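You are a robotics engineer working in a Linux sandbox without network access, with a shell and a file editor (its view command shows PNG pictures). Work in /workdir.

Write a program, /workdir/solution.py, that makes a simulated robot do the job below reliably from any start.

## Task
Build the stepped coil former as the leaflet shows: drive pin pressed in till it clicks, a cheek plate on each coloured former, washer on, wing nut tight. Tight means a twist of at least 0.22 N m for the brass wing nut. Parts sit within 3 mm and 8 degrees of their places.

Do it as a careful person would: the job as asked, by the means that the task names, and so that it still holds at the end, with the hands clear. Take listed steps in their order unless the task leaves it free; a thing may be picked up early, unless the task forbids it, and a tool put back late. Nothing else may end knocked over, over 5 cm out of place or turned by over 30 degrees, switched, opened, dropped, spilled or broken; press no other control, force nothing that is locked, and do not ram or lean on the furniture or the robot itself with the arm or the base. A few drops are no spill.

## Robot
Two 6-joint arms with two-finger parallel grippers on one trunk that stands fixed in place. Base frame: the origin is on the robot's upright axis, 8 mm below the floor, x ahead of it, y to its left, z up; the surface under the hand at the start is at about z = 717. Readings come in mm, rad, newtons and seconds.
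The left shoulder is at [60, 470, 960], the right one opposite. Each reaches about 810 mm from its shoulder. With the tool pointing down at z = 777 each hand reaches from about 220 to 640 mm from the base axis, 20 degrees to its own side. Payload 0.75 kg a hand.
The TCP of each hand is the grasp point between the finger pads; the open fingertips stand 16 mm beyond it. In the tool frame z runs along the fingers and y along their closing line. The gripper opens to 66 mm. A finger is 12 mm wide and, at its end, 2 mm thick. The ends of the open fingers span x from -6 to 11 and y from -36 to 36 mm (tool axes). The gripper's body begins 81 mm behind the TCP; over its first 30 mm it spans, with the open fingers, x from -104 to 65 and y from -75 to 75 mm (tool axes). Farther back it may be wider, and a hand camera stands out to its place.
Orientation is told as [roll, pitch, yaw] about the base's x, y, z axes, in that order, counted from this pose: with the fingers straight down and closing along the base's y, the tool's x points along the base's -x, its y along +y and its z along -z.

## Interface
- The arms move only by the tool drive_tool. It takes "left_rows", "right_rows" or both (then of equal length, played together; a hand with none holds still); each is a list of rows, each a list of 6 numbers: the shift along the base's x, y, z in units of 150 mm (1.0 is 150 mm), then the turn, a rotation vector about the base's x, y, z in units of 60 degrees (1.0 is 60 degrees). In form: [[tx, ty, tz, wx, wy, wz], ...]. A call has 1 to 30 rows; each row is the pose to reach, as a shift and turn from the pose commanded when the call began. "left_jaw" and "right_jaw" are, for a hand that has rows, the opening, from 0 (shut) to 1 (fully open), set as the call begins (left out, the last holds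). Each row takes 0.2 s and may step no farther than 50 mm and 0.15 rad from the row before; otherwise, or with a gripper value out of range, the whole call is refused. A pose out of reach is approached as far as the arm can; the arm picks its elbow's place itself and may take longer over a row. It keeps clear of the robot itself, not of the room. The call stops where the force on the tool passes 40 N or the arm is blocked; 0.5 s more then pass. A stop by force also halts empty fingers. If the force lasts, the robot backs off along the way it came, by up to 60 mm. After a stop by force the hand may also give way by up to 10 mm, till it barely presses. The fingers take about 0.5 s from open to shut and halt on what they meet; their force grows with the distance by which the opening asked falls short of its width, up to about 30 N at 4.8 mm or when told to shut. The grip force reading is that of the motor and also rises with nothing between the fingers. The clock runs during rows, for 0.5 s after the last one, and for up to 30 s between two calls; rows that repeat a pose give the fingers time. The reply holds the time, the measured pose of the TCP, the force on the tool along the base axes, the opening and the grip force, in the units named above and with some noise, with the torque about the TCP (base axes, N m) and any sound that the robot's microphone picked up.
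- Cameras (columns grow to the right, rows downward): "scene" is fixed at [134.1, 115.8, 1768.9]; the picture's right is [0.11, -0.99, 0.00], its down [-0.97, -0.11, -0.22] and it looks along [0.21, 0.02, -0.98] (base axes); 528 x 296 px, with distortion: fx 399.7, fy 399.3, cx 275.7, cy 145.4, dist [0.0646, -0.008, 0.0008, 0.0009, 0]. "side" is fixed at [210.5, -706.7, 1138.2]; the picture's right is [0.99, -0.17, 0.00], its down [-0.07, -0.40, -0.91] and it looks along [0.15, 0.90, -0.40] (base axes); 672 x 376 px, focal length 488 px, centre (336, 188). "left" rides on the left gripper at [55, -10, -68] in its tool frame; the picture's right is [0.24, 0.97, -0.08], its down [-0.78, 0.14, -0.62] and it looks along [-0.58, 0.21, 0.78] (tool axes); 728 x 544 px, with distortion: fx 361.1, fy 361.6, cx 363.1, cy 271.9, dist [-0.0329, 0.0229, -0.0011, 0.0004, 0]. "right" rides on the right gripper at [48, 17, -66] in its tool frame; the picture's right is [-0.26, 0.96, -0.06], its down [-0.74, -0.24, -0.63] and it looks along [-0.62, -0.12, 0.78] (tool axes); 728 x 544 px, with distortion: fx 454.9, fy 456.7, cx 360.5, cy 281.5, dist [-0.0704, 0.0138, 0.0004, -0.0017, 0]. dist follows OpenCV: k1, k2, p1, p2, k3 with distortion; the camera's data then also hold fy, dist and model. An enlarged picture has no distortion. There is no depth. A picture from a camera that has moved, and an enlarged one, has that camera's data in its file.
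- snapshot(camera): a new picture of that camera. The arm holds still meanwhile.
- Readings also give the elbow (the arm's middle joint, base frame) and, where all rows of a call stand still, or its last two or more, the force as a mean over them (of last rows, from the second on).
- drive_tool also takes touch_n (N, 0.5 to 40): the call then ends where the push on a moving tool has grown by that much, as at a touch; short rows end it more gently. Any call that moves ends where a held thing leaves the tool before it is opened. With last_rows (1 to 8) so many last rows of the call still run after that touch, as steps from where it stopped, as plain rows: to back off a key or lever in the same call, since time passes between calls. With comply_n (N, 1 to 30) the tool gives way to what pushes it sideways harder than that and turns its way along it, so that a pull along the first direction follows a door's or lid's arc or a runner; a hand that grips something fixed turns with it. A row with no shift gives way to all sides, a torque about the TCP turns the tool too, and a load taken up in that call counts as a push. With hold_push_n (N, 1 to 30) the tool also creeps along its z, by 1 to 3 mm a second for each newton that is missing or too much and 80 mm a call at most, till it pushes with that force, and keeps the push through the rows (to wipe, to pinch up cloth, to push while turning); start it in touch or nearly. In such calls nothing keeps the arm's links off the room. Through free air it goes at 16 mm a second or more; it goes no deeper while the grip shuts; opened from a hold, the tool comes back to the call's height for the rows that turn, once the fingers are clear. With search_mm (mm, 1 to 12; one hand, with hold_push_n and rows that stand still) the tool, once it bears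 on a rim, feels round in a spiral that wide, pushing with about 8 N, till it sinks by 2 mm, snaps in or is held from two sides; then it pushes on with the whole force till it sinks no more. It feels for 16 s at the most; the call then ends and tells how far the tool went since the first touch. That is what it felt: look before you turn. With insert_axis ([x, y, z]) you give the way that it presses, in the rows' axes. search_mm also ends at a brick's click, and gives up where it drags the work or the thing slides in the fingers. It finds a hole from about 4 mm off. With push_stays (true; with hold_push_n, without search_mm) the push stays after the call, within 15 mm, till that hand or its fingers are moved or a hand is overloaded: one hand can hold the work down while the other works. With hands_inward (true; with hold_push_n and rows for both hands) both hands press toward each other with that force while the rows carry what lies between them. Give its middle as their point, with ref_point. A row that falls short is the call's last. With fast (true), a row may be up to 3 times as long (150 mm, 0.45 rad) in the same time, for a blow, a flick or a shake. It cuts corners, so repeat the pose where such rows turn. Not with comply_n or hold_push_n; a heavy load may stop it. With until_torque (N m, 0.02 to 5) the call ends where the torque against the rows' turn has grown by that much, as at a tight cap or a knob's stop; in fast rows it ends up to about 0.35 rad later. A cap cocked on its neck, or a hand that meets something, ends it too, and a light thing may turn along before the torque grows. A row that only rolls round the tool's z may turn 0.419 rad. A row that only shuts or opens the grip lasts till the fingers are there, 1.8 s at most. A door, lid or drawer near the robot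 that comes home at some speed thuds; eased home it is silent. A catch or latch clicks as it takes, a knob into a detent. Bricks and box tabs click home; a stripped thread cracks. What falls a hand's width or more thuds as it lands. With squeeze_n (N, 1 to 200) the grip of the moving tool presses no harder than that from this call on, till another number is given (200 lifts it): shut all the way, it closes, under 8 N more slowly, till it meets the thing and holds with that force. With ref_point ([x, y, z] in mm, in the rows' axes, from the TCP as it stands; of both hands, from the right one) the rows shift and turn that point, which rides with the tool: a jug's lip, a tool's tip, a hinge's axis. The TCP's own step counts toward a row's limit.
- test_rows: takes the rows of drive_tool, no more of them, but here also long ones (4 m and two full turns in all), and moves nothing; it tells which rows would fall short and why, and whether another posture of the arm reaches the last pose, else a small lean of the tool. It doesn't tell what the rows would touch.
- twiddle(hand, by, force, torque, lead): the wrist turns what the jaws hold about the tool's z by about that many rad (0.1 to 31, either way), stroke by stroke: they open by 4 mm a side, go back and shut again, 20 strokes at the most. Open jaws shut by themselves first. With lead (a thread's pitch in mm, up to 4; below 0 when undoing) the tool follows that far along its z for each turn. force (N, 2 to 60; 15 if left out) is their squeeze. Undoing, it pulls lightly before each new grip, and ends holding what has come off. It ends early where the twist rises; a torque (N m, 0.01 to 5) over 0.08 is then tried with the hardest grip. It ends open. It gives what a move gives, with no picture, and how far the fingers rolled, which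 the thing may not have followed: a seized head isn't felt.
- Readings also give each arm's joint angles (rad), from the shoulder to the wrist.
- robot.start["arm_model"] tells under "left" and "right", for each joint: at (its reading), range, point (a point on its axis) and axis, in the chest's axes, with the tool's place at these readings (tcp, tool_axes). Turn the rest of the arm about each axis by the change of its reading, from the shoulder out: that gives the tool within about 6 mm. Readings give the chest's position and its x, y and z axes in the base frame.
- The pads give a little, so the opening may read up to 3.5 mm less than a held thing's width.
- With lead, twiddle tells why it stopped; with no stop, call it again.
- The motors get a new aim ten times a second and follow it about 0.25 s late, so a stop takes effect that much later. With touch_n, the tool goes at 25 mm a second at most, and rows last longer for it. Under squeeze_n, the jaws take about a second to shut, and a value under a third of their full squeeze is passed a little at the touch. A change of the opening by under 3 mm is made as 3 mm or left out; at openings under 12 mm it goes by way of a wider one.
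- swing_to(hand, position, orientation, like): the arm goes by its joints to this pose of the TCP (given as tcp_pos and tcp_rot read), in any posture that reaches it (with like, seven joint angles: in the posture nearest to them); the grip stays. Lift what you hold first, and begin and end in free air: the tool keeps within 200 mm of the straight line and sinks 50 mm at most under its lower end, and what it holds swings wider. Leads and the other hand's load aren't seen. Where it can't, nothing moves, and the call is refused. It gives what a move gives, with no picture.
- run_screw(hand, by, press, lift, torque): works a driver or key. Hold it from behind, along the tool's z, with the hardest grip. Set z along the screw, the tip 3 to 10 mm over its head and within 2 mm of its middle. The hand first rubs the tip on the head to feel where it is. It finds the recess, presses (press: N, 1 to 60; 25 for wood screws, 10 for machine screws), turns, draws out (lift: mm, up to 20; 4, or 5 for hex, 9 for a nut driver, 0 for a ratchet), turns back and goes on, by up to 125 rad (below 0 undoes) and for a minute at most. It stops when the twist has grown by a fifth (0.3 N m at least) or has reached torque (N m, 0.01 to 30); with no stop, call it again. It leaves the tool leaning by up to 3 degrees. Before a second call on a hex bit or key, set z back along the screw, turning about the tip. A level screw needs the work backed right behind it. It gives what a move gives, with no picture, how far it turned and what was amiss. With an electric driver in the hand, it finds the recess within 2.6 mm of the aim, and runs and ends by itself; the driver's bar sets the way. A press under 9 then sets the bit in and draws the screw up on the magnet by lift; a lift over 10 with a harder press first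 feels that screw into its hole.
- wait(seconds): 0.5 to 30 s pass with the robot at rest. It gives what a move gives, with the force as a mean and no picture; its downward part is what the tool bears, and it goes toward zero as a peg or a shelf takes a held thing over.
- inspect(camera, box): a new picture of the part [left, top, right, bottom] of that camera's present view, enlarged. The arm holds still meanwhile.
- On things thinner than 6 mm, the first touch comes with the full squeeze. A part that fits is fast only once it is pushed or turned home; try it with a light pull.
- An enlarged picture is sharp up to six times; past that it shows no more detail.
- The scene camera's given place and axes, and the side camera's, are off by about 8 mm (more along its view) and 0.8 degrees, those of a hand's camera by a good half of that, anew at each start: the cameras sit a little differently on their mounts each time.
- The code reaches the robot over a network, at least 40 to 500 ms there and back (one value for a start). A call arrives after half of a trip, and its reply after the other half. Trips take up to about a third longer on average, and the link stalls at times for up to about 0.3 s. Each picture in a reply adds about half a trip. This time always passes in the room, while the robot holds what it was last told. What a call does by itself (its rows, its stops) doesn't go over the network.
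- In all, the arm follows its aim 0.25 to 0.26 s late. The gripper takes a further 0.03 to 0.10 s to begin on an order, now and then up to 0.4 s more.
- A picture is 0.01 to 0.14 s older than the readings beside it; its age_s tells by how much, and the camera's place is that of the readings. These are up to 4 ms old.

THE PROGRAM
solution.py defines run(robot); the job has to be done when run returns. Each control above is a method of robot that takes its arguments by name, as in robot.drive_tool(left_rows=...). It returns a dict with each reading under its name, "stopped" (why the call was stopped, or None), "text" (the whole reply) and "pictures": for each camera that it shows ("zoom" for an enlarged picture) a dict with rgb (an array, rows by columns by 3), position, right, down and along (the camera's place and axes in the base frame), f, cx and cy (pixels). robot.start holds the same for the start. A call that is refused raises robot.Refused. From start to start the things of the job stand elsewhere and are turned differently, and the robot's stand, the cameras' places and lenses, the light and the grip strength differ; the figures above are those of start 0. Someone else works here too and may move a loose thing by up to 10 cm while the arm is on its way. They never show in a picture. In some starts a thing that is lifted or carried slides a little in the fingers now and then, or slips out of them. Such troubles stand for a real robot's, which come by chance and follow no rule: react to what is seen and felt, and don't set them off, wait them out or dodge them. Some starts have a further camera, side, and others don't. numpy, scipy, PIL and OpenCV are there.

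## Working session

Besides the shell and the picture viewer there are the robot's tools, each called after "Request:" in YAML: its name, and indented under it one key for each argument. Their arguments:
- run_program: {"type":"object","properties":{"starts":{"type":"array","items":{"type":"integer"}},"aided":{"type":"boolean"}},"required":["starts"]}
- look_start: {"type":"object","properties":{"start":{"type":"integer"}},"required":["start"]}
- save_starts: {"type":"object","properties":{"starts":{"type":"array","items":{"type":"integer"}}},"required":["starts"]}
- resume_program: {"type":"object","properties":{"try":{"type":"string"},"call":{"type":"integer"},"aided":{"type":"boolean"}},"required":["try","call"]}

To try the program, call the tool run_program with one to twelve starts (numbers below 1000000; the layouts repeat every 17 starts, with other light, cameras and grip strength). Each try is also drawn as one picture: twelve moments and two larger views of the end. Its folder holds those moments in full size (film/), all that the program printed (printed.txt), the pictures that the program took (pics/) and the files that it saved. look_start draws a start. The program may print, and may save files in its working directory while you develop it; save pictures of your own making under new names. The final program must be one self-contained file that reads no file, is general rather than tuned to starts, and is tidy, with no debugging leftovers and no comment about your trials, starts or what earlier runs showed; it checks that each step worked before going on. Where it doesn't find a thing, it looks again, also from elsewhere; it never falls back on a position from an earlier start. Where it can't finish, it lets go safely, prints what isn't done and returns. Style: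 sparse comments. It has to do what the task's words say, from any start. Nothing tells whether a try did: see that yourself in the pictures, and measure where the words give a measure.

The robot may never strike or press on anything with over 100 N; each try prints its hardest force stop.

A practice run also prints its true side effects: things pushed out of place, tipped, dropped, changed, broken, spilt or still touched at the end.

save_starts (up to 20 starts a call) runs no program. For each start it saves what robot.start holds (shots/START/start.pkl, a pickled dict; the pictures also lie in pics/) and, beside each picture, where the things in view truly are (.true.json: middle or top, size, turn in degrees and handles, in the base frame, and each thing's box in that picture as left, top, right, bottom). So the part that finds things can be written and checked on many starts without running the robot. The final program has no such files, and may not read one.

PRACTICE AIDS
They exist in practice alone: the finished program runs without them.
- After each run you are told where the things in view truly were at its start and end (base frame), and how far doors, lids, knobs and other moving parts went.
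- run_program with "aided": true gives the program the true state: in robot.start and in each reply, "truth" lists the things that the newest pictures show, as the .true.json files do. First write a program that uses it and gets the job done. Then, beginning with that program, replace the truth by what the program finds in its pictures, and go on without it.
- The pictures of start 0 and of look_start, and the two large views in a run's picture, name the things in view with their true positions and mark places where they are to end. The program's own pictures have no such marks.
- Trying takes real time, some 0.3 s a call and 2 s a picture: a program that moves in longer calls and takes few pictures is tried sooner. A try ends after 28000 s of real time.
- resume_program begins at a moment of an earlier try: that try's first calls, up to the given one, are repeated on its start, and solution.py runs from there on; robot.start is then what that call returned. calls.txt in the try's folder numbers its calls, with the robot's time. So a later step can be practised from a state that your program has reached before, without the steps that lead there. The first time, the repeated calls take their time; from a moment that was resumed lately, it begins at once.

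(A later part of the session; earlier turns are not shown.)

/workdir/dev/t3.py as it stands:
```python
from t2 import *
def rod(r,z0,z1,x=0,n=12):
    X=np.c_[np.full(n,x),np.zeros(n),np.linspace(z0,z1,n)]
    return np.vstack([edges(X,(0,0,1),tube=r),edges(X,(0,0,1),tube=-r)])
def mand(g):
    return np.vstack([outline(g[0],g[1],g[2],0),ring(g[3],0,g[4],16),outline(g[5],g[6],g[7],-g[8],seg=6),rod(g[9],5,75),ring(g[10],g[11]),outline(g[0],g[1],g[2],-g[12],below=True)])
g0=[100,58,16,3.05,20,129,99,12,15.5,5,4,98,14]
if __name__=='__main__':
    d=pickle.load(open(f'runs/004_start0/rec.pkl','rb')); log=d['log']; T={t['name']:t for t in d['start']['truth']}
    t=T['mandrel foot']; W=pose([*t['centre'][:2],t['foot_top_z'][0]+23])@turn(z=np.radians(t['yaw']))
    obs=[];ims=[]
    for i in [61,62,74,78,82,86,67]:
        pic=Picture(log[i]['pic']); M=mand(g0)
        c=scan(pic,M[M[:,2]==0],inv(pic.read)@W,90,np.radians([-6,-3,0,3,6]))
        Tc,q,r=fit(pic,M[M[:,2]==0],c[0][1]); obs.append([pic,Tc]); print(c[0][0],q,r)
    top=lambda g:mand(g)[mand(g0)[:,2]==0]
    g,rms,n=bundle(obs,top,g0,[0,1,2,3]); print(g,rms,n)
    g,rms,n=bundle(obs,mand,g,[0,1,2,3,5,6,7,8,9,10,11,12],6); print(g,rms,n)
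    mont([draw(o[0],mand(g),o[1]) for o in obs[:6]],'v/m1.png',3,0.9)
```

```bash
cd /workdir && cat dev/t8.py dev/t9.py && cat solution.py | tail -80
```

```text
from t3 import *
import glob,sys
exec(open('dev/kin0.py').read())
def line(p,q,n):
    p,q=np.array(p,float),np.array(q,float)
    return edges(p+np.outer((np.arange(n)+.5)/n,q-p),unit(q-p),tube=1e-9)
def fingers(w,g=(7.315,-2.725,17.0,0.347,0.202,0.435,1.678,0.094)):
    xa,xb,zt,kb,kf,ky,th,toe=g; out=[]
    for s in(1,-1):
        h=s*w/2
        out+=[line((xa,h,zt),(xb,h,zt),8),line((xb,h,zt),(xb-kb*30,h+s*toe*30,zt-30),16),line((xa,h+s*th,zt),(xa+kf*22,h+s*(th+ky*22),zt-22),16)]
    return np.vstack(out)
SZ={'white':(88,46),'blue':(81,41),'green':(74,36),'yellow':(67,31),'red':(60,26)}
MM=mand([100,58,16,3.05,20,129,99,11.6,15.5,5,3.93,95.7,14]); MM=MM[MM[:,2]!=-15.5]
for run in sys.argv[1:]:
    d=pickle.load(open(run+'/rec.pkl','rb')); out=[]; mounts={'left':[],'right':[]}
    for i,e in enumerate(d['log']):
        pic=Picture(e['pic']); tool=pose(e['p'],e['R'])
        Tg=inv(pic.read)@tool
        b=max((fit(pic,fingers(66.1),Tg@pose(x),(30,16,8,4,3)) for x in [(0,0,0),(4,0,0),(-4,0,0),(0,4,0),(0,-4,0)]),key=lambda r:r[1])
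        if b[1]>0.85: mounts[e['h']].append(inv(b[0]))
        for k,t in enumerate(e['r']['truth']):
            n=t['name'].split()[0]
            if t.get('tilt'): continue
            if n in SZ: M=plate([*SZ[n],0.42*SZ[n][1],5.3,3.3,20,11.8]); z=t['foot_top_z'][1]
            elif n=='brown': M=plate([100,56,16,5.3,3.3,20,4]); z=t['foot_top_z'][1]
            elif n=='mandrel': M=MM; z=t['foot_top_z'][0]+29
            else: continue
            W=pose([*t['centre'][:2],z])@turn(z=np.radians(t['yaw'])); T=inv(pic.read)@W
            top=M[M[:,2]==0]
            if seen(pic,top,T)[3].mean()<0.95 or np.linalg.norm(T[:3,3])>380: continue
            c=scan(pic,top[::2],T,75,np.radians([-4,0,4]))
            Tc,q,r=fit(pic,top,c[0][1],(8,5,3)); Tc,q,r=fit(pic,M,Tc,(4,3,3))
            if q>0.85 and r<0.45 and np.linalg.norm(rotvec(inv(T)@Tc))<0.17 and np.linalg.norm((inv(T)@Tc)[:2,3])<40:
                P,uv,nn,ok=seen(pic,M,Tc); g=np.c_[nn,-np.sum(nn*P[:,:2],1)/P[:,2]]*(pic.f/P[:,2:]); J=np.c_[g,np.cross(P-Tc[:3,3],g)][ok]
                out.append(dict(i=i,h=e['h'],key=(n,*np.round(np.array(t['centre'])/1)),W=W,T=Tc,cam=pic.read,tool=tool,H=J.T@J,q=np.array(e['r'][e['h']+'_joint angles'])[[0,1,3,4,5,6]]))
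    for h,m in mounts.items():
        v=np.array([np.r_[x[:3,3],np.degrees(rotvec(x@inv(m[0])))] for x in m]); print(run,h,len(m),v.std(0),sum(o['h']==h for o in out))
    pickle.dump((out,mounts,d['start']['arm_model']),open(run+'/meas.pkl','wb'))
from vis0 import *
import pickle,glob
exec(open('dev/kin0.py').read())
def skew(v): return np.array([[0,-v[2],v[1]],[v[2],0,-v[0]],[-v[1],v[0],0]])
def feats(ch,q):
    T,J=ch.fk(q,True); R=T[:3,:3]; r=T[:3,3]-ch.point[1]
    base=np.block([[np.eye(3),-skew(r)],[np.zeros((3,3)),np.eye(3)]])
    tool=np.block([[R,np.zeros((3,3))],[np.zeros((3,3)),R]])
    return dict(off=J*0.04,gain=J*(q-[0,.4,1.5,0,1.2,0])*0.02,sag=J*(J[2]/500)*0.02,base=base*[5,5,5,.02,.02,.02],tool=tool*[3,3,3,.01,.01,.01],sin=np.c_[J*np.sin(q),J*np.cos(q)]*0.02,sin2=np.c_[J*np.sin(2*q),J*np.cos(2*q)]*0.02,
       world=np.eye(6)[:,3:]*0.05,link=np.r_[np.cross(J[3:].T,J[:3].T).T,np.zeros((3,6))]*0.005)
for run in sorted(glob.glob('runs/007*')):
    out,mounts,am=pickle.load(open(run+'/meas.pkl','rb'))
    for h in('left','right'):
        ch=Chain(am[h]); O=[o for o in out if o['h']==h]; keys=sorted({o['key'] for o in O})
        X=pose(np.median([m[:3,3] for m in mounts[h]],0),Rot.from_matrix([m[:3,:3] for m in mounts[h]]).mean().as_matrix())
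        G=[inv(o['tool'])@o['cam'] for o in O]; G=pose(np.mean([m[:3,3] for m in G],0),Rot.from_matrix([m[:3,:3] for m in G]).mean().as_matrix())
        line=f'{run[-7:]} {h} '
        for use in (['off'],['off','tool'],['off','tool','world'],['off','tool','sag'],['off','tool','gain'],['off','tool','base'],['off','tool','link'],['off','tool','sin'],['off','tool','sin2'],['off','tool','sag','gain','base','sin','world','link']):
            A=[];b=[];Ws=[]
            for o in O:
                tool=o['cam']@inv(G); C=tool@X; T=o['T'].copy(); T[:3,3]*=0.96; L=C@T
                f=feats(ch,o['q']); F=np.hstack([f[u] for u in use]); F=np.r_[F[:3]-skew(L[:3,3]-tool[:3,3])@F[3:],F[3:]]
                B=np.zeros((6,4*len(keys))); k=keys.index(o['key']); B[:,4*k:4*k+4]=-np.eye(6)[:,[0,1,2,5]]*[100,100,100,1]
                A.append(np.c_[F,np.r_[C[:3,:3]@o['T'][:3,3],0,0,0]*0.05,B]); b.append(np.r_[o['W'][:3,3]-L[:3,3],rotvec(o['W']@inv(L))])
                RR=np.kron(np.eye(2),C[:3,:3]); S=RR@inv(o['H'])@RR.T*0.5**2+np.diag([.01]*3+[1e-7]*3); Ws.append(np.linalg.cholesky(inv(S)).T)
            A=np.array(A);b=np.array(b);Ws=np.array(Ws); w=np.ones(len(A))
            for it in range(6):
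                AA=(Ws@A*w[:,None,None]).reshape(-1,A.shape[2]); bb=((Ws@b[...,None])*w[:,None,None]).ravel()
                x=np.linalg.solve(AA.T@AA+np.eye(A.shape[2]),AA.T@bb); r=A@x-b; e=np.linalg.norm((Ws@r[...,None])[...,0],axis=1); w=1/np.sqrt(1+(e/(2*np.median(e)))**2)
            line+=f" {use[-1]} {np.median(e):.1f}/{np.median(np.linalg.norm(r[:,:2],axis=1)):.2f}"
            if use==['off','tool']: xo=np.degrees(x[:6]*.04)
        print(line,'s',round(0.96+0.05*x[F.shape[1]],3),xo)
        return r
    def err(s): return s.p-s.cp, np.degrees(Rot.from_matrix(s.R@s.cR.T).as_rotvec())
def proj(c,P):
    P=np.atleast_2d(P)-c['position']; z=P@c['along']; x=P@c['right']/z; y=P@c['down']/z
    d=c.get('dist',np.zeros(5)); r2=x*x+y*y; k=1+d[0]*r2+d[1]*r2*r2
    return np.c_[c['f']*x*k+c['cx'],c.get('fy',c['f'])*y*k+c['cy']]
class Rec:
    def __init__(s,robot): s.robot=robot; s.log=[]; s.mount={}
    def camnow(s,a):
        st=s.robot.start; c=dict(st['pictures'][a.h]); R0=Rot.from_euler('xyz',st[a.h+'_tcp_rot']).as_matrix()@T0
        M=a.R@R0.T
        c['position']=a.p+M@(c['position']-st[a.h+'_tcp_pos'])
        for k in('right','down','along'): c[k]=M@c[k]
        return c
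    def keep(s,tag,a,pic):
        s.log.append(dict(tag=tag,h=a.h,pic=pic,p=a.p,R=a.R,cp=a.cp,cR=a.cR,r={k:v for k,v in a.r.items() if k not in('pictures','text')}))
    def snap(s,a,tag): s.keep(tag,a,s.robot.snapshot(camera=a.h)['pictures'][a.h])
    def zoom(s,a,P,rad,tag,cam=None):
        c=s.camnow(a) if cam is None else s.robot.start['pictures'][cam]
        H,W=c['rgb'].shape[:2]
        u=proj(c,P)[0]; r=c['f']*rad/((np.array(P)-c['position'])@c['along'])
        box=[int(max(0,u[0]-r)),int(max(0,u[1]-r)),int(min(W,u[0]+r)),int(min(H,u[1]+r))]
        try: s.keep(tag,a,s.robot.inspect(camera=cam or a.h,box=box)['pictures']['zoom'])
        except s.robot.Refused as e: print('refused',tag,box,e)
    def save(s): pickle.dump(dict(log=s.log,start=s.robot.start),open('rec.pkl','wb'))
class Chain:
    def __init__(self, m, chest=(0,0,960.)):
        use = [i for i, a in enumerate(m['axis']) if np.any(a)]
        self.at = np.array(m['at'])[use]; self.range = np.array(m['range'])[use]
        self.point = np.array(m['point'])[use] + chest
        self.axis = np.array(m['axis'])[use]; self.axis/=np.linalg.norm(self.axis,axis=1)[:,None]
        self.tool = np.eye(4); self.tool[:3,3]=np.array(m['tcp'])+chest; self.tool[:3,:3]=Rot.from_matrix(np.array(m['tool_axes']).T).as_matrix()
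    def fk(self, q, jac=False):
        T = np.eye(4); A=[];P=[]
        for a, p, d in zip(self.axis, self.point, q - self.at):
            A.append(T[:3,:3]@a); P.append(T[:3,:3]@p+T[:3,3])
            S = np.eye(4); S[:3,:3] = cv2.Rodrigues(a * d)[0]; S[:3,3] = p - S[:3,:3] @ p
            T = T @ S
        T = T @ self.tool
        if jac: return T, np.vstack([np.cross(A, T[:3,3]-np.array(P)).T, np.array(A).T])
        return T
    def ik(self, G, q):
        q=np.array(q,float)
        for _ in range(40):
            T,J=self.fk(q,True)
            e=np.r_[G[:3,3]-T[:3,3],Rot.from_matrix(G[:3,:3]@T[:3,:3].T).as_rotvec()]
            d=np.linalg.lstsq(J,e,rcond=1e-7)[0]; q+=d*min(1,0.3/(np.abs(d).max()+1e-12))
            if np.abs(d).max()<1e-7: break
        return q
def P4(p,R):
    T=np.eye(4); T[:3,:3]=R; T[:3,3]=p; return T
def run(robot):
    L=Arm(robot,'left'); R=Arm(robot,'right'); rec=Rec(robot); L.cR=T0; R.cR=T0
    tr=robot.start['truth']; T={t['name']:t for t in tr}
    z0=T['mandrel foot']['foot_top_z'][0]
    L.go([300,520,1000],T0); R.go([300,-480,1000],T0)
    rng=np.random.default_rng(int(z0))
    if abs(T['mandrel foot']['centre'][1]-20)<1:
      for yaw in (0,1.57,-1.57,3.14):
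        for z in (745,790):
          for x in range(270,120,-10):
            d=np.array([x,-200,z])-R.cp
            t=robot.test_rows(right_rows=[[0,float(d[1]/150),0,0,0,yaw/2.094],[float(d[0]/150),float(d[1]/150),0,0,0,yaw/1.047],[*map(float,d/150),0,0,yaw/1.047]])
            if 'short' in t['text'] and 'would fall' in t['text']: print(yaw,z,x,t['text']); break
            ok=t
      print(ok)
    for a,home,sy in((R,[300,-480,1000],-470),(L,[300,520,1000],470)):
        ch=Chain(robot.start['arm_model'][a.h])
        C=[t['centre'] for t in tr if t['name']=='mandrel foot' or t['name'].endswith('former' if a is R else 'plate') or t['name']==('drive pin' if a is R else 'wide washer')]
        for yaw in np.linspace(-2.4,2.4,26):
            while True:
                c=np.array(C[rng.integers(len(C))],float); c[2]=z0+20
                Rm=Rot.from_rotvec([*rng.normal(0,0.2,2).clip(-.35,.35),0]).as_matrix()@RZ(yaw+np.arctan2(c[1]-sy,c[0]-60))@T0
                p=c-Rm@[0,0,rng.uniform(140,260)]; w=p-Rm[:,2]*200-[60,sy,960]
                if p[2]>z0+160 and 240<np.hypot(*w[:2]) and np.linalg.norm(w)<585 and 200<p[0]<470: break
            if yaw==-2.4: a.go((a.cp+p)/2,RZ(-1.2)@T0)
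            a.go(p,Rm,hold=1)
            rec.keep('cal',a,robot.inspect(camera=a.h,box=[0,0,728,544])['pictures']['zoom'])
        a.go((a.cp+home)/2,RZ(1.2)@T0); a.go(home,T0)
    rec.save()
```

```bash
cd /workdir && cat dev/t2.py dev/t3.py dev/mont.py dev/showrec.py; python3 -c "
import pickle,json
d=pickle.load(open('shots/0/start.pkl','rb'))
print(d.keys()); print(d['arm_model']); print({k:{a:(b if a!='rgb' else b.shape) for a,b in v.items()} for k,v in d['pictures'].items()})
"; ls shots/0 shots/0/pics; cat shots/0/pics/*scene*.true.json | head -c 5000
```

```text
from vis0 import *
import pickle
from mont import mont
from scipy.optimize import least_squares
def bundle(obs,mk,g0,free,its=4):
    g=np.array(g0,float)
    for it in range(its):
        M=mk(g); cs=[]
        for o in obs:
            o[1],uv,n,ok=fit(o[0],M,o[1],(12,8,5) if it<2 else (5,3),full=6 if it<2 else 2); cs.append((uv,n,ok))
        def res(x):
            gg=g.copy(); gg[free]=x[:len(free)]; M=mk(gg); r=[]
            for k,(o,(uv,n,ok)) in enumerate(zip(obs,cs)):
                d=x[len(free)+6*k:][:6]
                r.append(np.sum((seen(o[0],M,o[1]@pose(d[:3])@turn(*d[3:]))[1]-uv)*n,1)[ok])
            return np.concatenate(r)
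        s=least_squares(res,np.r_[g[free],np.zeros(6*len(obs))],loss='soft_l1',f_scale=0.5,x_scale='jac',max_nfev=15)
        g[free]=s.x[:len(free)]
        for k,o in enumerate(obs):
            d=s.x[len(free)+6*k:][:6]; o[1]=o[1]@pose(d[:3])@turn(*d[3:])
    return g,np.sqrt(np.mean(s.fun**2)),len(s.fun)
def plate(g): return np.vstack([outline(g[0],g[1],g[2],0,n=(16,3,2)),ring(g[3],0),ring(g[4],0,g[5],16),ring(g[4],0,-g[5],16),outline(g[0],g[1],g[2],-g[6],n=(16,3,2),below=True)])
if __name__=='__main__':
  ims=[]
  for run in ['004_start0','004_start5']:
    d=pickle.load(open(f'runs/{run}/rec.pkl','rb')); log=d['log']; T={t['name']:t for t in d['start']['truth']}
    for idx,g0 in [((4,5),(88,46,20)),((6,7),(81,41,18)),((8,9),(74,36,16)),((10,11),(67,31,14)),((12,13),(60,26,12)),((51,),(100,56,18))]:
        g0=[*g0,5.25,3.3,20,12 if g0[0]<99 else 4]; obs=[]
        for i in idx:
            e=log[i]; t=T[e['tag']]; pic=Picture(e['pic'])
            W=pose([*t['centre'][:2],t['foot_top_z'][1]])@turn(z=np.radians(t['yaw']))
            M=plate(g0); c=scan(pic,M[M[:,2]==0][::2],inv(pic.read)@W,80,np.radians([-6,-3,0,3,6]))
            obs.append([pic,fit(pic,M,c[0][1])[0]])
        g,rms,n=bundle(obs,plate,g0,[0,1,2,3,4,6])
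        print(e['tag'],g,round(rms,2),n,[np.degrees(rotvec(W@inv(o[1])@inv(o[0].read))) for o in obs])
        ims.append(draw(obs[-1][0],plate(g),obs[-1][1]))
  mont(ims,'v/m1.png',4,0.6)
from t2 import *
def rod(r,z0,z1,x=0,n=12):
    X=np.c_[np.full(n,x),np.zeros(n),np.linspace(z0,z1,n)]
    return np.vstack([edges(X,(0,0,1),tube=r),edges(X,(0,0,1),tube=-r)])
def mand(g):
    return np.vstack([outline(g[0],g[1],g[2],0),ring(g[3],0,g[4],16),outline(g[5],g[6],g[7],-g[8],seg=6),rod(g[9],5,75),ring(g[10],g[11]),outline(g[0],g[1],g[2],-g[12],below=True)])
g0=[100,58,16,3.05,20,129,99,12,15.5,5,4,98,14]
if __name__=='__main__':
    d=pickle.load(open(f'runs/004_start0/rec.pkl','rb')); log=d['log']; T={t['name']:t for t in d['start']['truth']}
    t=T['mandrel foot']; W=pose([*t['centre'][:2],t['foot_top_z'][0]+23])@turn(z=np.radians(t['yaw']))
    obs=[];ims=[]
    for i in [61,62,74,78,82,86,67]:
        pic=Picture(log[i]['pic']); M=mand(g0)
        c=scan(pic,M[M[:,2]==0],inv(pic.read)@W,90,np.radians([-6,-3,0,3,6]))
        Tc,q,r=fit(pic,M[M[:,2]==0],c[0][1]); obs.append([pic,Tc]); print(c[0][0],q,r)
    top=lambda g:mand(g)[mand(g0)[:,2]==0]
    g,rms,n=bundle(obs,top,g0,[0,1,2,3]); print(g,rms,n)
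    g,rms,n=bundle(obs,mand,g,[0,1,2,3,5,6,7,8,9,10,11,12],6); print(g,rms,n)
    mont([draw(o[0],mand(g),o[1]) for o in obs[:6]],'v/m1.png',3,0.9)
import sys, cv2, numpy as np
def mont(files, out, cols, scale=1.0, labels=None):
    ims=[cv2.imread(f) if isinstance(f,str) else f for f in files]
    ims=[cv2.resize(i,None,fx=scale,fy=scale,interpolation=cv2.INTER_AREA if scale<1 else cv2.INTER_CUBIC) for i in ims]
    h=max(i.shape[0] for i in ims); w=max(i.shape[1] for i in ims)
    rows=(len(ims)+cols-1)//cols
    M=np.zeros((rows*h,cols*w,3),np.uint8)
    for k,i in enumerate(ims):
        r,c=divmod(k,cols); M[r*h:r*h+i.shape[0],c*w:c*w+i.shape[1]]=i
        lab=labels[k] if labels else (files[k] if isinstance(files[k],str) else str(k))
        cv2.putText(M,lab[-32:],(c*w+3,r*h+14),0,0.45,(0,255,255),1)
    cv2.imwrite(out,M)
if __name__=='__main__':
    mont(sys.argv[4:],sys.argv[1],int(sys.argv[2]),float(sys.argv[3]))
import sys,pickle,cv2
from mont import mont
d=pickle.load(open(sys.argv[1]+'/rec.pkl','rb'))['log']
idx=eval(sys.argv[2]); 
mont([d[i]['pic']['rgb'][...,::-1].copy() for i in idx],sys.argv[3],int(sys.argv[4]),float(sys.argv[5]),[f"{i} {d[i]['tag']} {d[i]['h']}" for i in idx])
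print(len(d))
dict_keys(['stopped', 'text', 'clock', 'left_tcp_pos', 'left_tcp_rot', 'left_force', 'left_ft_torque', 'left_width', 'left_grasp_force', 'left_joint angles', 'left_elbow', 'right_tcp_pos', 'right_tcp_rot', 'right_force', 'right_ft_torque', 'right_width', 'right_grasp_force', 'right_joint angles', 'right_elbow', 'chest position', 'chest axes', 'pictures', 'arm_model'])
{'left': {'at': [0.48014, 0.18832, 0.0, 1.40866, 0.00035, 1.56888, 0.47839], 'range': [[-3.05433, 3.05433], [-1.81514, 1.22173], [0.0, 0.0], [0.03491, 3.10669], [-3.05433, 3.05433], [-1.8326, 2.19911], [-3.05433, 3.05433]], 'point': [[60.0, 470.0, -48.0], [60.0, 470.0, 0.0], [60.0, 470.0, 0.0], [161.7, 417.0, 283.5], [339.0, 324.7, 278.3], [427.7, 278.5, 275.7], [425.4, 279.6, 171.0]], 'axis': [[0.0, 0.0, -1.0], [0.4619, 0.8869, 0.0], [0.0, 0.0, 0.0], [0.4619, 0.8869, 0.0], [-0.8866, 0.4618, 0.0262], [0.4619, 0.8869, -0.0003], [0.0217, -0.0109, 0.9997]], 'slides': [False, False, False, False, False, False, False], 'tcp': [423.4, 280.7, 76.0], 'tool_axes': [[-0.9998, 0.0008, 0.021], [0.001, 0.9999, 0.0109], [-0.0209, 0.0109, -0.9997]]}, 'right': {'at': [0.91036, 0.31049, 0.0, 1.3556, 0.00122, 1.49837, 0.90565], 'range': [[-3.05433, 3.05433], [-1.81514, 1.22173], [0.0, 0.0], [0.03491, 3.10669], [-3.05433, 3.05433], [-1.8326, 2.19911], [-3.05433, 3.05433]], 'point': [[60.0, -470.0, -48.1], [60.0, -470.0, 0.0], [60.0, -470.0, 0.0], [151.0, -352.8, 267.5], [273.2, -195.6, 248.4], [334.3, -117.0, 238.9], [332.7, -118.8, 134.1]], 'axis': [[0.0, 0.0, 1.0], [-0.7897, 0.6135, 0.0], [0.0, 0.0, 0.0], [-0.7897, 0.6135, 0.0], [0.6107, 0.7861, -0.0953], [-0.7896, 0.6136, 0.0012], [-0.0151, -0.0175, -0.9997]], 'slides': [False, False, False, False, False, False, False], 'tcp': [331.3, -120.5, 39.2], 'tool_axes':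 [[-0.9999, -0.0036, 0.0144], [-0.0038, 0.9998, -0.0174], [-0.0143, -0.0175, -0.9997]]}}
{'scene': {'position': array([ 134.1,  115.8, 1768.9]), 'right': array([ 0.1103, -0.9939,  0.    ]), 'down': array([-0.9706, -0.1077, -0.2154]), 'along': array([ 0.2141,  0.0238, -0.9765]), 'f': 399.7, 'cx': 275.7, 'cy': 145.4, 'fy': 399.3, 'dist': array([ 0.0646, -0.008 ,  0.0008,  0.0009,  0.    ]), 'model': 'radial', 'age_s': 0.125, 'rgb': (296, 528, 3)}, 'right': {'position': array([ 282.6, -102.4, 1064.8]), 'right': array([0.2602, 0.9645, 0.0436]), 'down': array([ 0.7499, -0.2303,  0.6201]), 'along': array([ 0.6083, -0.1286, -0.7833]), 'f': 454.9, 'cx': 360.5, 'cy': 281.5, 'fy': 456.7, 'dist': array([-0.0704,  0.0138,  0.0004, -0.0017,  0.    ]), 'model': 'radial', 'age_s': 0.115, 'rgb': (544, 728, 3)}, 'left': {'position': array([ 370.3,  269.9, 1105.5]), 'right': array([-0.2361,  0.9674,  0.0915]), 'down': array([0.7881, 0.1356, 0.6003]), 'along': array([ 0.5683,  0.2138, -0.7945]), 'f': 361.1, 'cx': 363.1, 'cy': 271.9, 'fy': 361.6, 'dist': array([-0.0329,  0.0229, -0.0011,  0.0004,  0.    ]), 'model': 'radial', 'age_s': 0.1, 'rgb': (544, 728, 3)}, 'side': {'position': array([ 210.5, -706.7, 1138.2]), 'right': array([ 0.986 , -0.1668,  0.    ]), 'down': array([-0.0675, -0.3991, -0.9144]), 'along': array([ 0.1526,  0.9016, -0.4047]), 'f': 488.0, 'cx': 336.0, 'cy': 188.0, 'age_s': 0.1, 'rgb': (376, 672, 3)}}
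shots/0:
pics
start.pkl

shots/0/pics:
000_left.json
000_left.png
000_left.true.json
000_right.json
000_right.png
000_right.true.json
000_scene.json
000_scene.png
000_scene.true.json
000_side.json
000_side.png
000_side.true.json
{"time_s": 0.0, "things": [{"name": "mandrel foot", "centre": [371.0, 133.0, 777.0], "size": [124.0, 95.0, 120.0], "yaw": 21.0, "tilt": 0, "foot_top_z": [717.0, 837.0], "box": [258, 116, 303, 168]}, {"name": "white former", "centre": [279.0, 23.0, 731.0], "size": [84.0, 44.0, 11.0], "yaw": -151.0, "tilt": 0, "foot_top_z": [725.0, 737.0], "box": [306, 164, 331, 197]}, {"name": "brown cheek plate", "centre": [357.0, 507.0, 737.0], "size": [95.0, 53.0, 4.0], "yaw": 4.0, "tilt": 0, "foot_top_z": [735.0, 739.0], "box": [126, 111, 150, 147]}, {"name": "blue former", "centre": [382.0, 17.0, 731.0], "size": [77.0, 39.0, 11.0], "yaw": -143.0, "tilt": 0, "foot_top_z": [725.0, 737.0], "box": [313, 128, 337, 156]}, {"name": "brown cheek plate", "centre": [364.0, 417.0, 737.0], "size": [95.0, 53.0, 4.0], "yaw": 4.0, "tilt": 0, "foot_top_z": [735.0, 739.0], "box": [161, 113, 184, 149]}, {"name": "green former", "centre": [308.0, -109.0, 731.0], "size": [71.0, 34.0, 11.0], "yaw": -61.0, "tilt": 0, "foot_top_z": [725.0, 737.0], "box": [357, 166, 385, 185]}, {"name": "brown cheek plate", "centre": [371.0, 326.0, 737.0], "size": [95.0, 53.0, 4.0], "yaw": 4.0, "tilt": 0, "foot_top_z": [735.0, 739.0], "box": [196, 114, 218, 150]}, {"name": "yellow former", "centre": [305.0, -230.0, 723.0], "size": [64.0, 30.0, 11.0], "yaw": -146.0, "tilt": 0, "foot_top_z": [717.0, 729.0], "box": [407, 171, 428, 195]}, {"name": "brown cheek plate", "centre": [228.0, 499.0, 737.0], "size": [95.0, 53.0, 4.0], "yaw": 12.0, "tilt": 0, "foot_top_z": [735.0, 739.0], "box": [120, 159, 142,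 197]}, {"name": "red former", "centre": [362.0, -98.0, 731.0], "size": [57.0, 25.0, 11.0], "yaw": 142.0, "tilt": 0, "foot_top_z": [725.0, 737.0], "box": [358, 145, 377, 164]}, {"name": "brown cheek plate", "centre": [241.0, 407.0, 737.0], "size": [95.0, 53.0, 4.0], "yaw": -176.0, "tilt": 0, "foot_top_z": [735.0, 739.0], "box": [156, 159, 180, 197]}, {"name": "wide washer", "centre": [248.0, 317.0, 736.0], "size": [29.0, 29.0, 3.0], "yaw": 92.0, "tilt": 0, "foot_top_z": [735.0, 738.0], "box": [197, 173, 209, 184]}, {"name": "drive pin", "centre": [305.0, -175.0, 770.0], "size": [6.0, 6.0, 90.0], "yaw": 123.0, "tilt": 0, "foot_top_z": [725.0, 815.0], "box": [397, 174, 408, 181]}, {"name": "brass wing nut", "centre": [249.0, -136.0, 736.0], "size": [48.0, 20.0, 21.0], "yaw": 75.0, "tilt": 0, "foot_top_z": [725.0, 746.0], "box": [372, 195, 390, 204]}, {"name": "former board", "centre": [337.0, -76.0, 732.0], "size": [258.0, 238.0, 29.0], "yaw": -92.0, "tilt": 0, "foot_top_z": [717.0, 746.0], "box": [303, 113, 411, 218]}, {"name": "cheek board", "centre": [303.0, 412.0, 726.0], "size": [278.0, 249.0, 17.0], "yaw": -86.0, "tilt": 0, "foot_top_z": [717.0, 735.0], "box": [112, 107, 228, 205]}]}
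```

View /workdir/start0/pics/000_side.png

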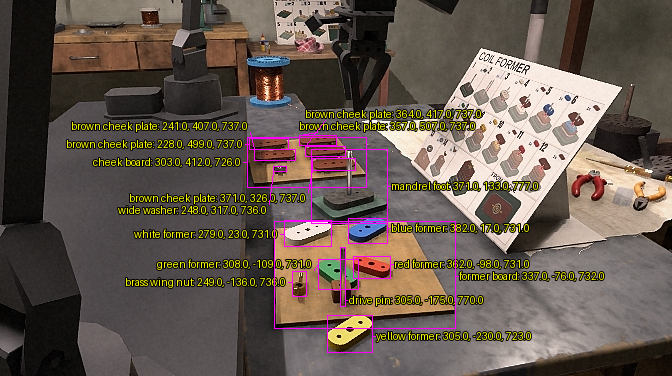

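```bash
cd /workdir && python3 dev/mont.py v/m1.png 3 1.0 $(for i in 1 2 3 5 7 8 10 12 15; do echo shots/$i/pics/000_scene.png; done) && python3 dev/showrec.py runs/007_start13 "[1,5,9,14,18,22,28,35,44]" v/m2.png 3 0.7
```

```text
52
```

View /workdir/v/m1.png

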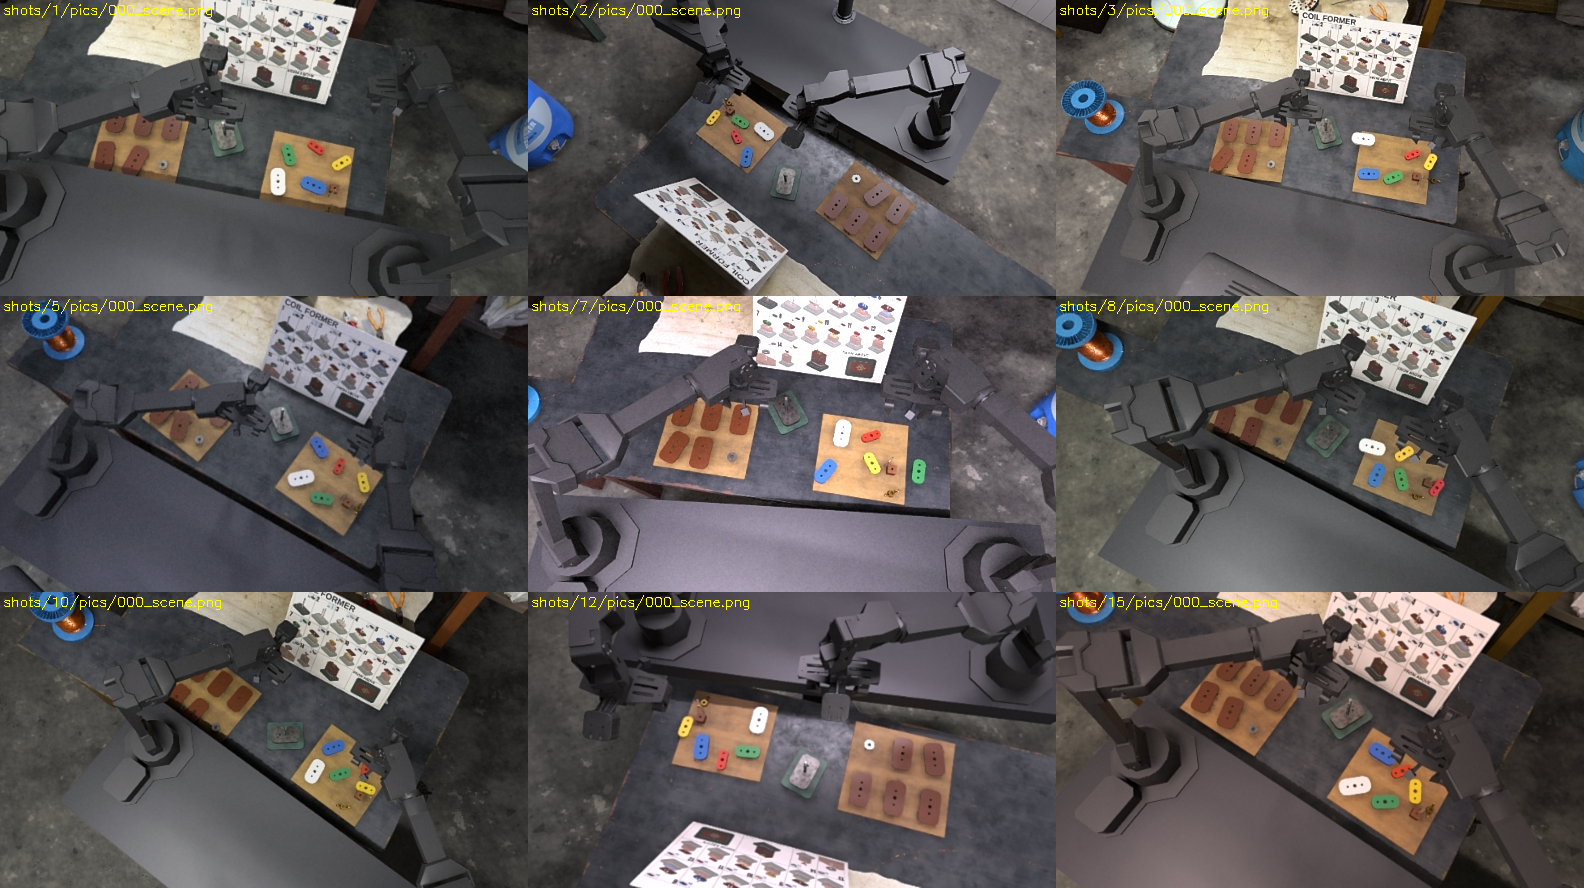

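View /workdir/v/m2.png

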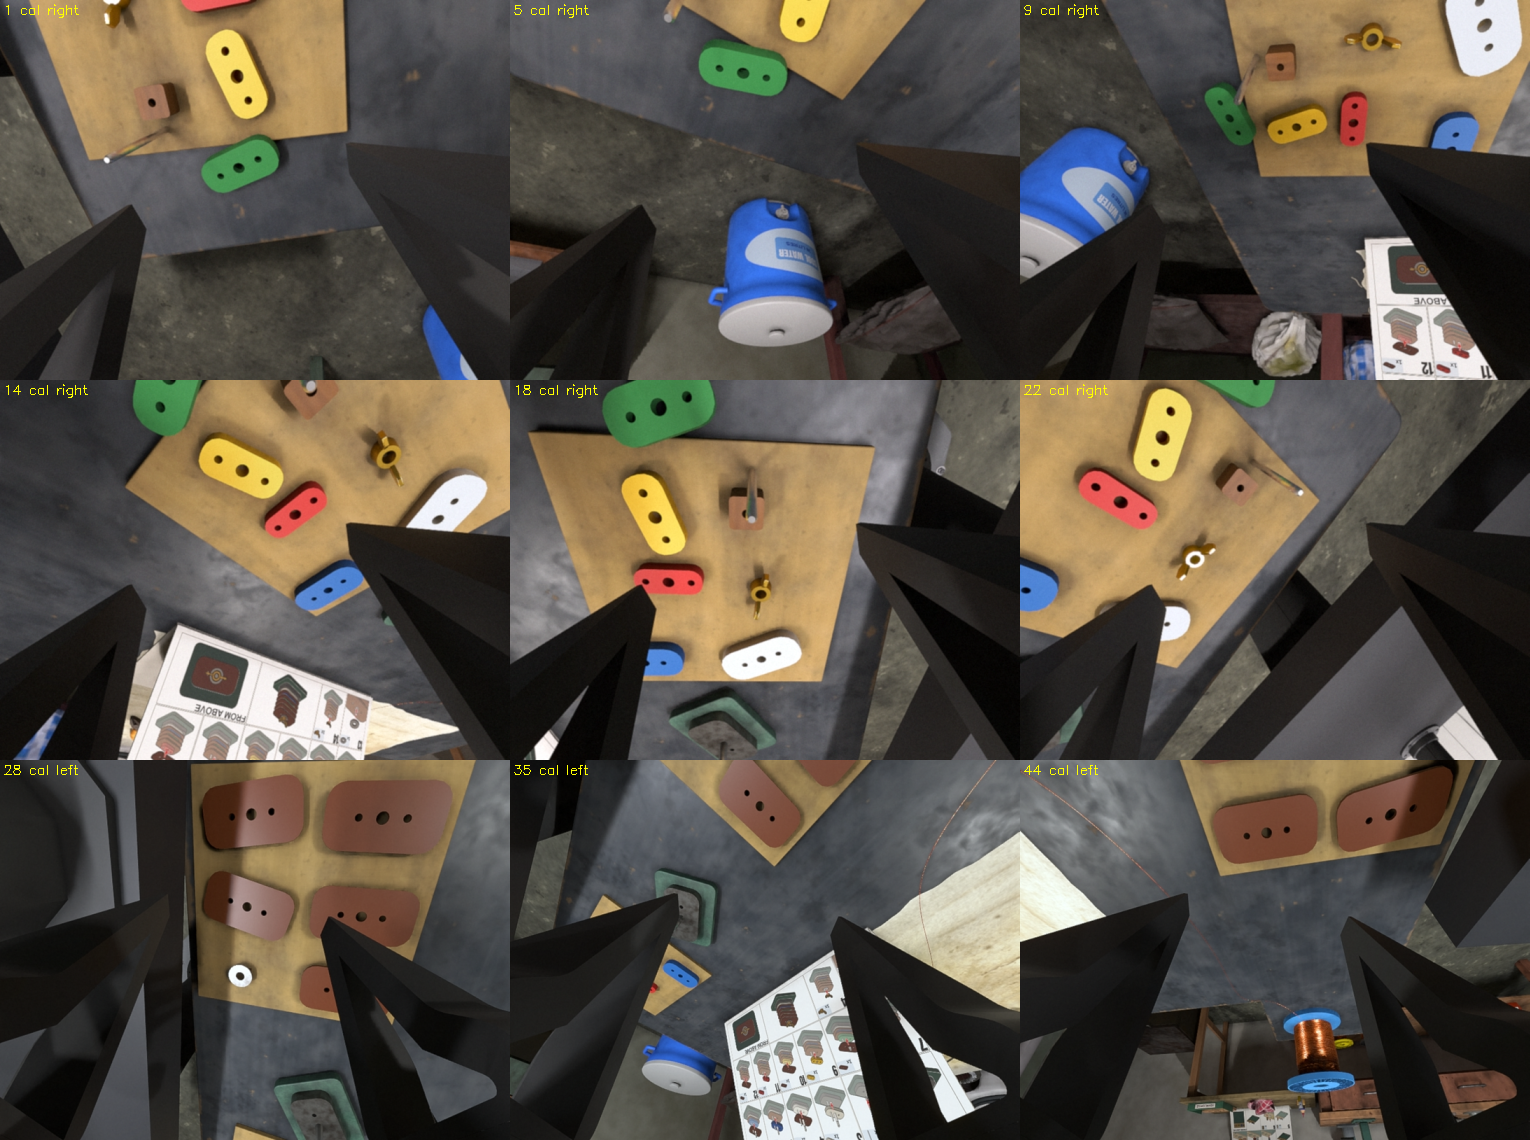

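```bash
cd /workdir && python3 -c "
import pickle
for r in ['004_start0','007_start13']:
  d=pickle.load(open('runs/'+r+'/rec.pkl','rb'))['log']
  print([(i,e['tag'][:9],e['pic']['rgb'].shape[:2],int(e['pic']['f'])) for i,e in enumerate(d) if r[2]=='4' and (i<4 or 13<i<62) or i==0])
"
```

```text
[(0, 'scene_m', (296, 528), 1689), (1, 'side_m', (376, 672), 2479), (2, 'side_top', (376, 672), 7808), (3, 'side_nut', (376, 672), 4267), (14, 'brass win', (543, 728), 1292), (15, 'brass win', (543, 728), 1128), (16, 'drive pin', (543, 728), 753), (17, 'drive pin', (543, 728), 646), (18, 'fing', (543, 728), 554), (19, 'fing', (543, 728), 917), (20, 'fing', (543, 728), 1854), (21, 'mand', (543, 728), 719), (22, 'mand', (543, 728), 719), (23, 'mand', (543, 728), 630), (24, 'mand', (543, 728), 594), (25, 'mand', (543, 728), 597), (26, 'mand', (543, 728), 631), (27, 'mand', (543, 728), 680), (28, 'mand', (543, 728), 684), (29, 'mand', (543, 728), 680), (30, 'mand', (543, 728), 632), (31, 'mand', (543, 728), 657), (32, 'mand', (543, 728), 672), (33, 'mand', (543, 728), 696), (34, 'mand', (543, 728), 730), (35, 'mand', (543, 728), 704), (36, 'mand', (543, 728), 816), (37, 'mand', (543, 728), 958), (38, 'mand', (543, 728), 805), (39, 'mand', (543, 728), 706), (40, 'mand', (543, 728), 657), (41, 'mand', (543, 728), 729), (42, 'mand', (543, 728), 642), (43, 'mand', (543, 728), 708), (44, 'mand', (543, 728), 753), (45, 'mand', (543, 728), 497), (46, 'mand', (543, 728), 746), (47, 'mand', (543, 728), 690), (48, 'top', (543, 728), 1692), (49, 'mand', (543, 728), 715), (50, 'top', (543, 728), 2415), (51, 'brown che', (543, 728), 615), (52, 'brown che', (543, 728), 610), (53, 'wide wash', (543, 728), 1038), (54, 'wide wash', (543, 728), 1212), (55, 'fing', (543, 728), 597), (56, 'fing', (543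, 728), 970), (57, 'fing', (543, 728), 1938), (58, 'mand', (543, 728), 631), (59, 'mand', (543, 728), 675), (60, 'mand', (543, 728), 615), (61, 'mand', (543, 728), 583)]
[(0, 'cal', (543, 728), 436)]
```

```bash
cd /workdir && python3 dev/showrec.py runs/004_start0 "[3,14,15,16,17,50,53,54,61]" v/m2.png 3 0.72
```

```text
88
```

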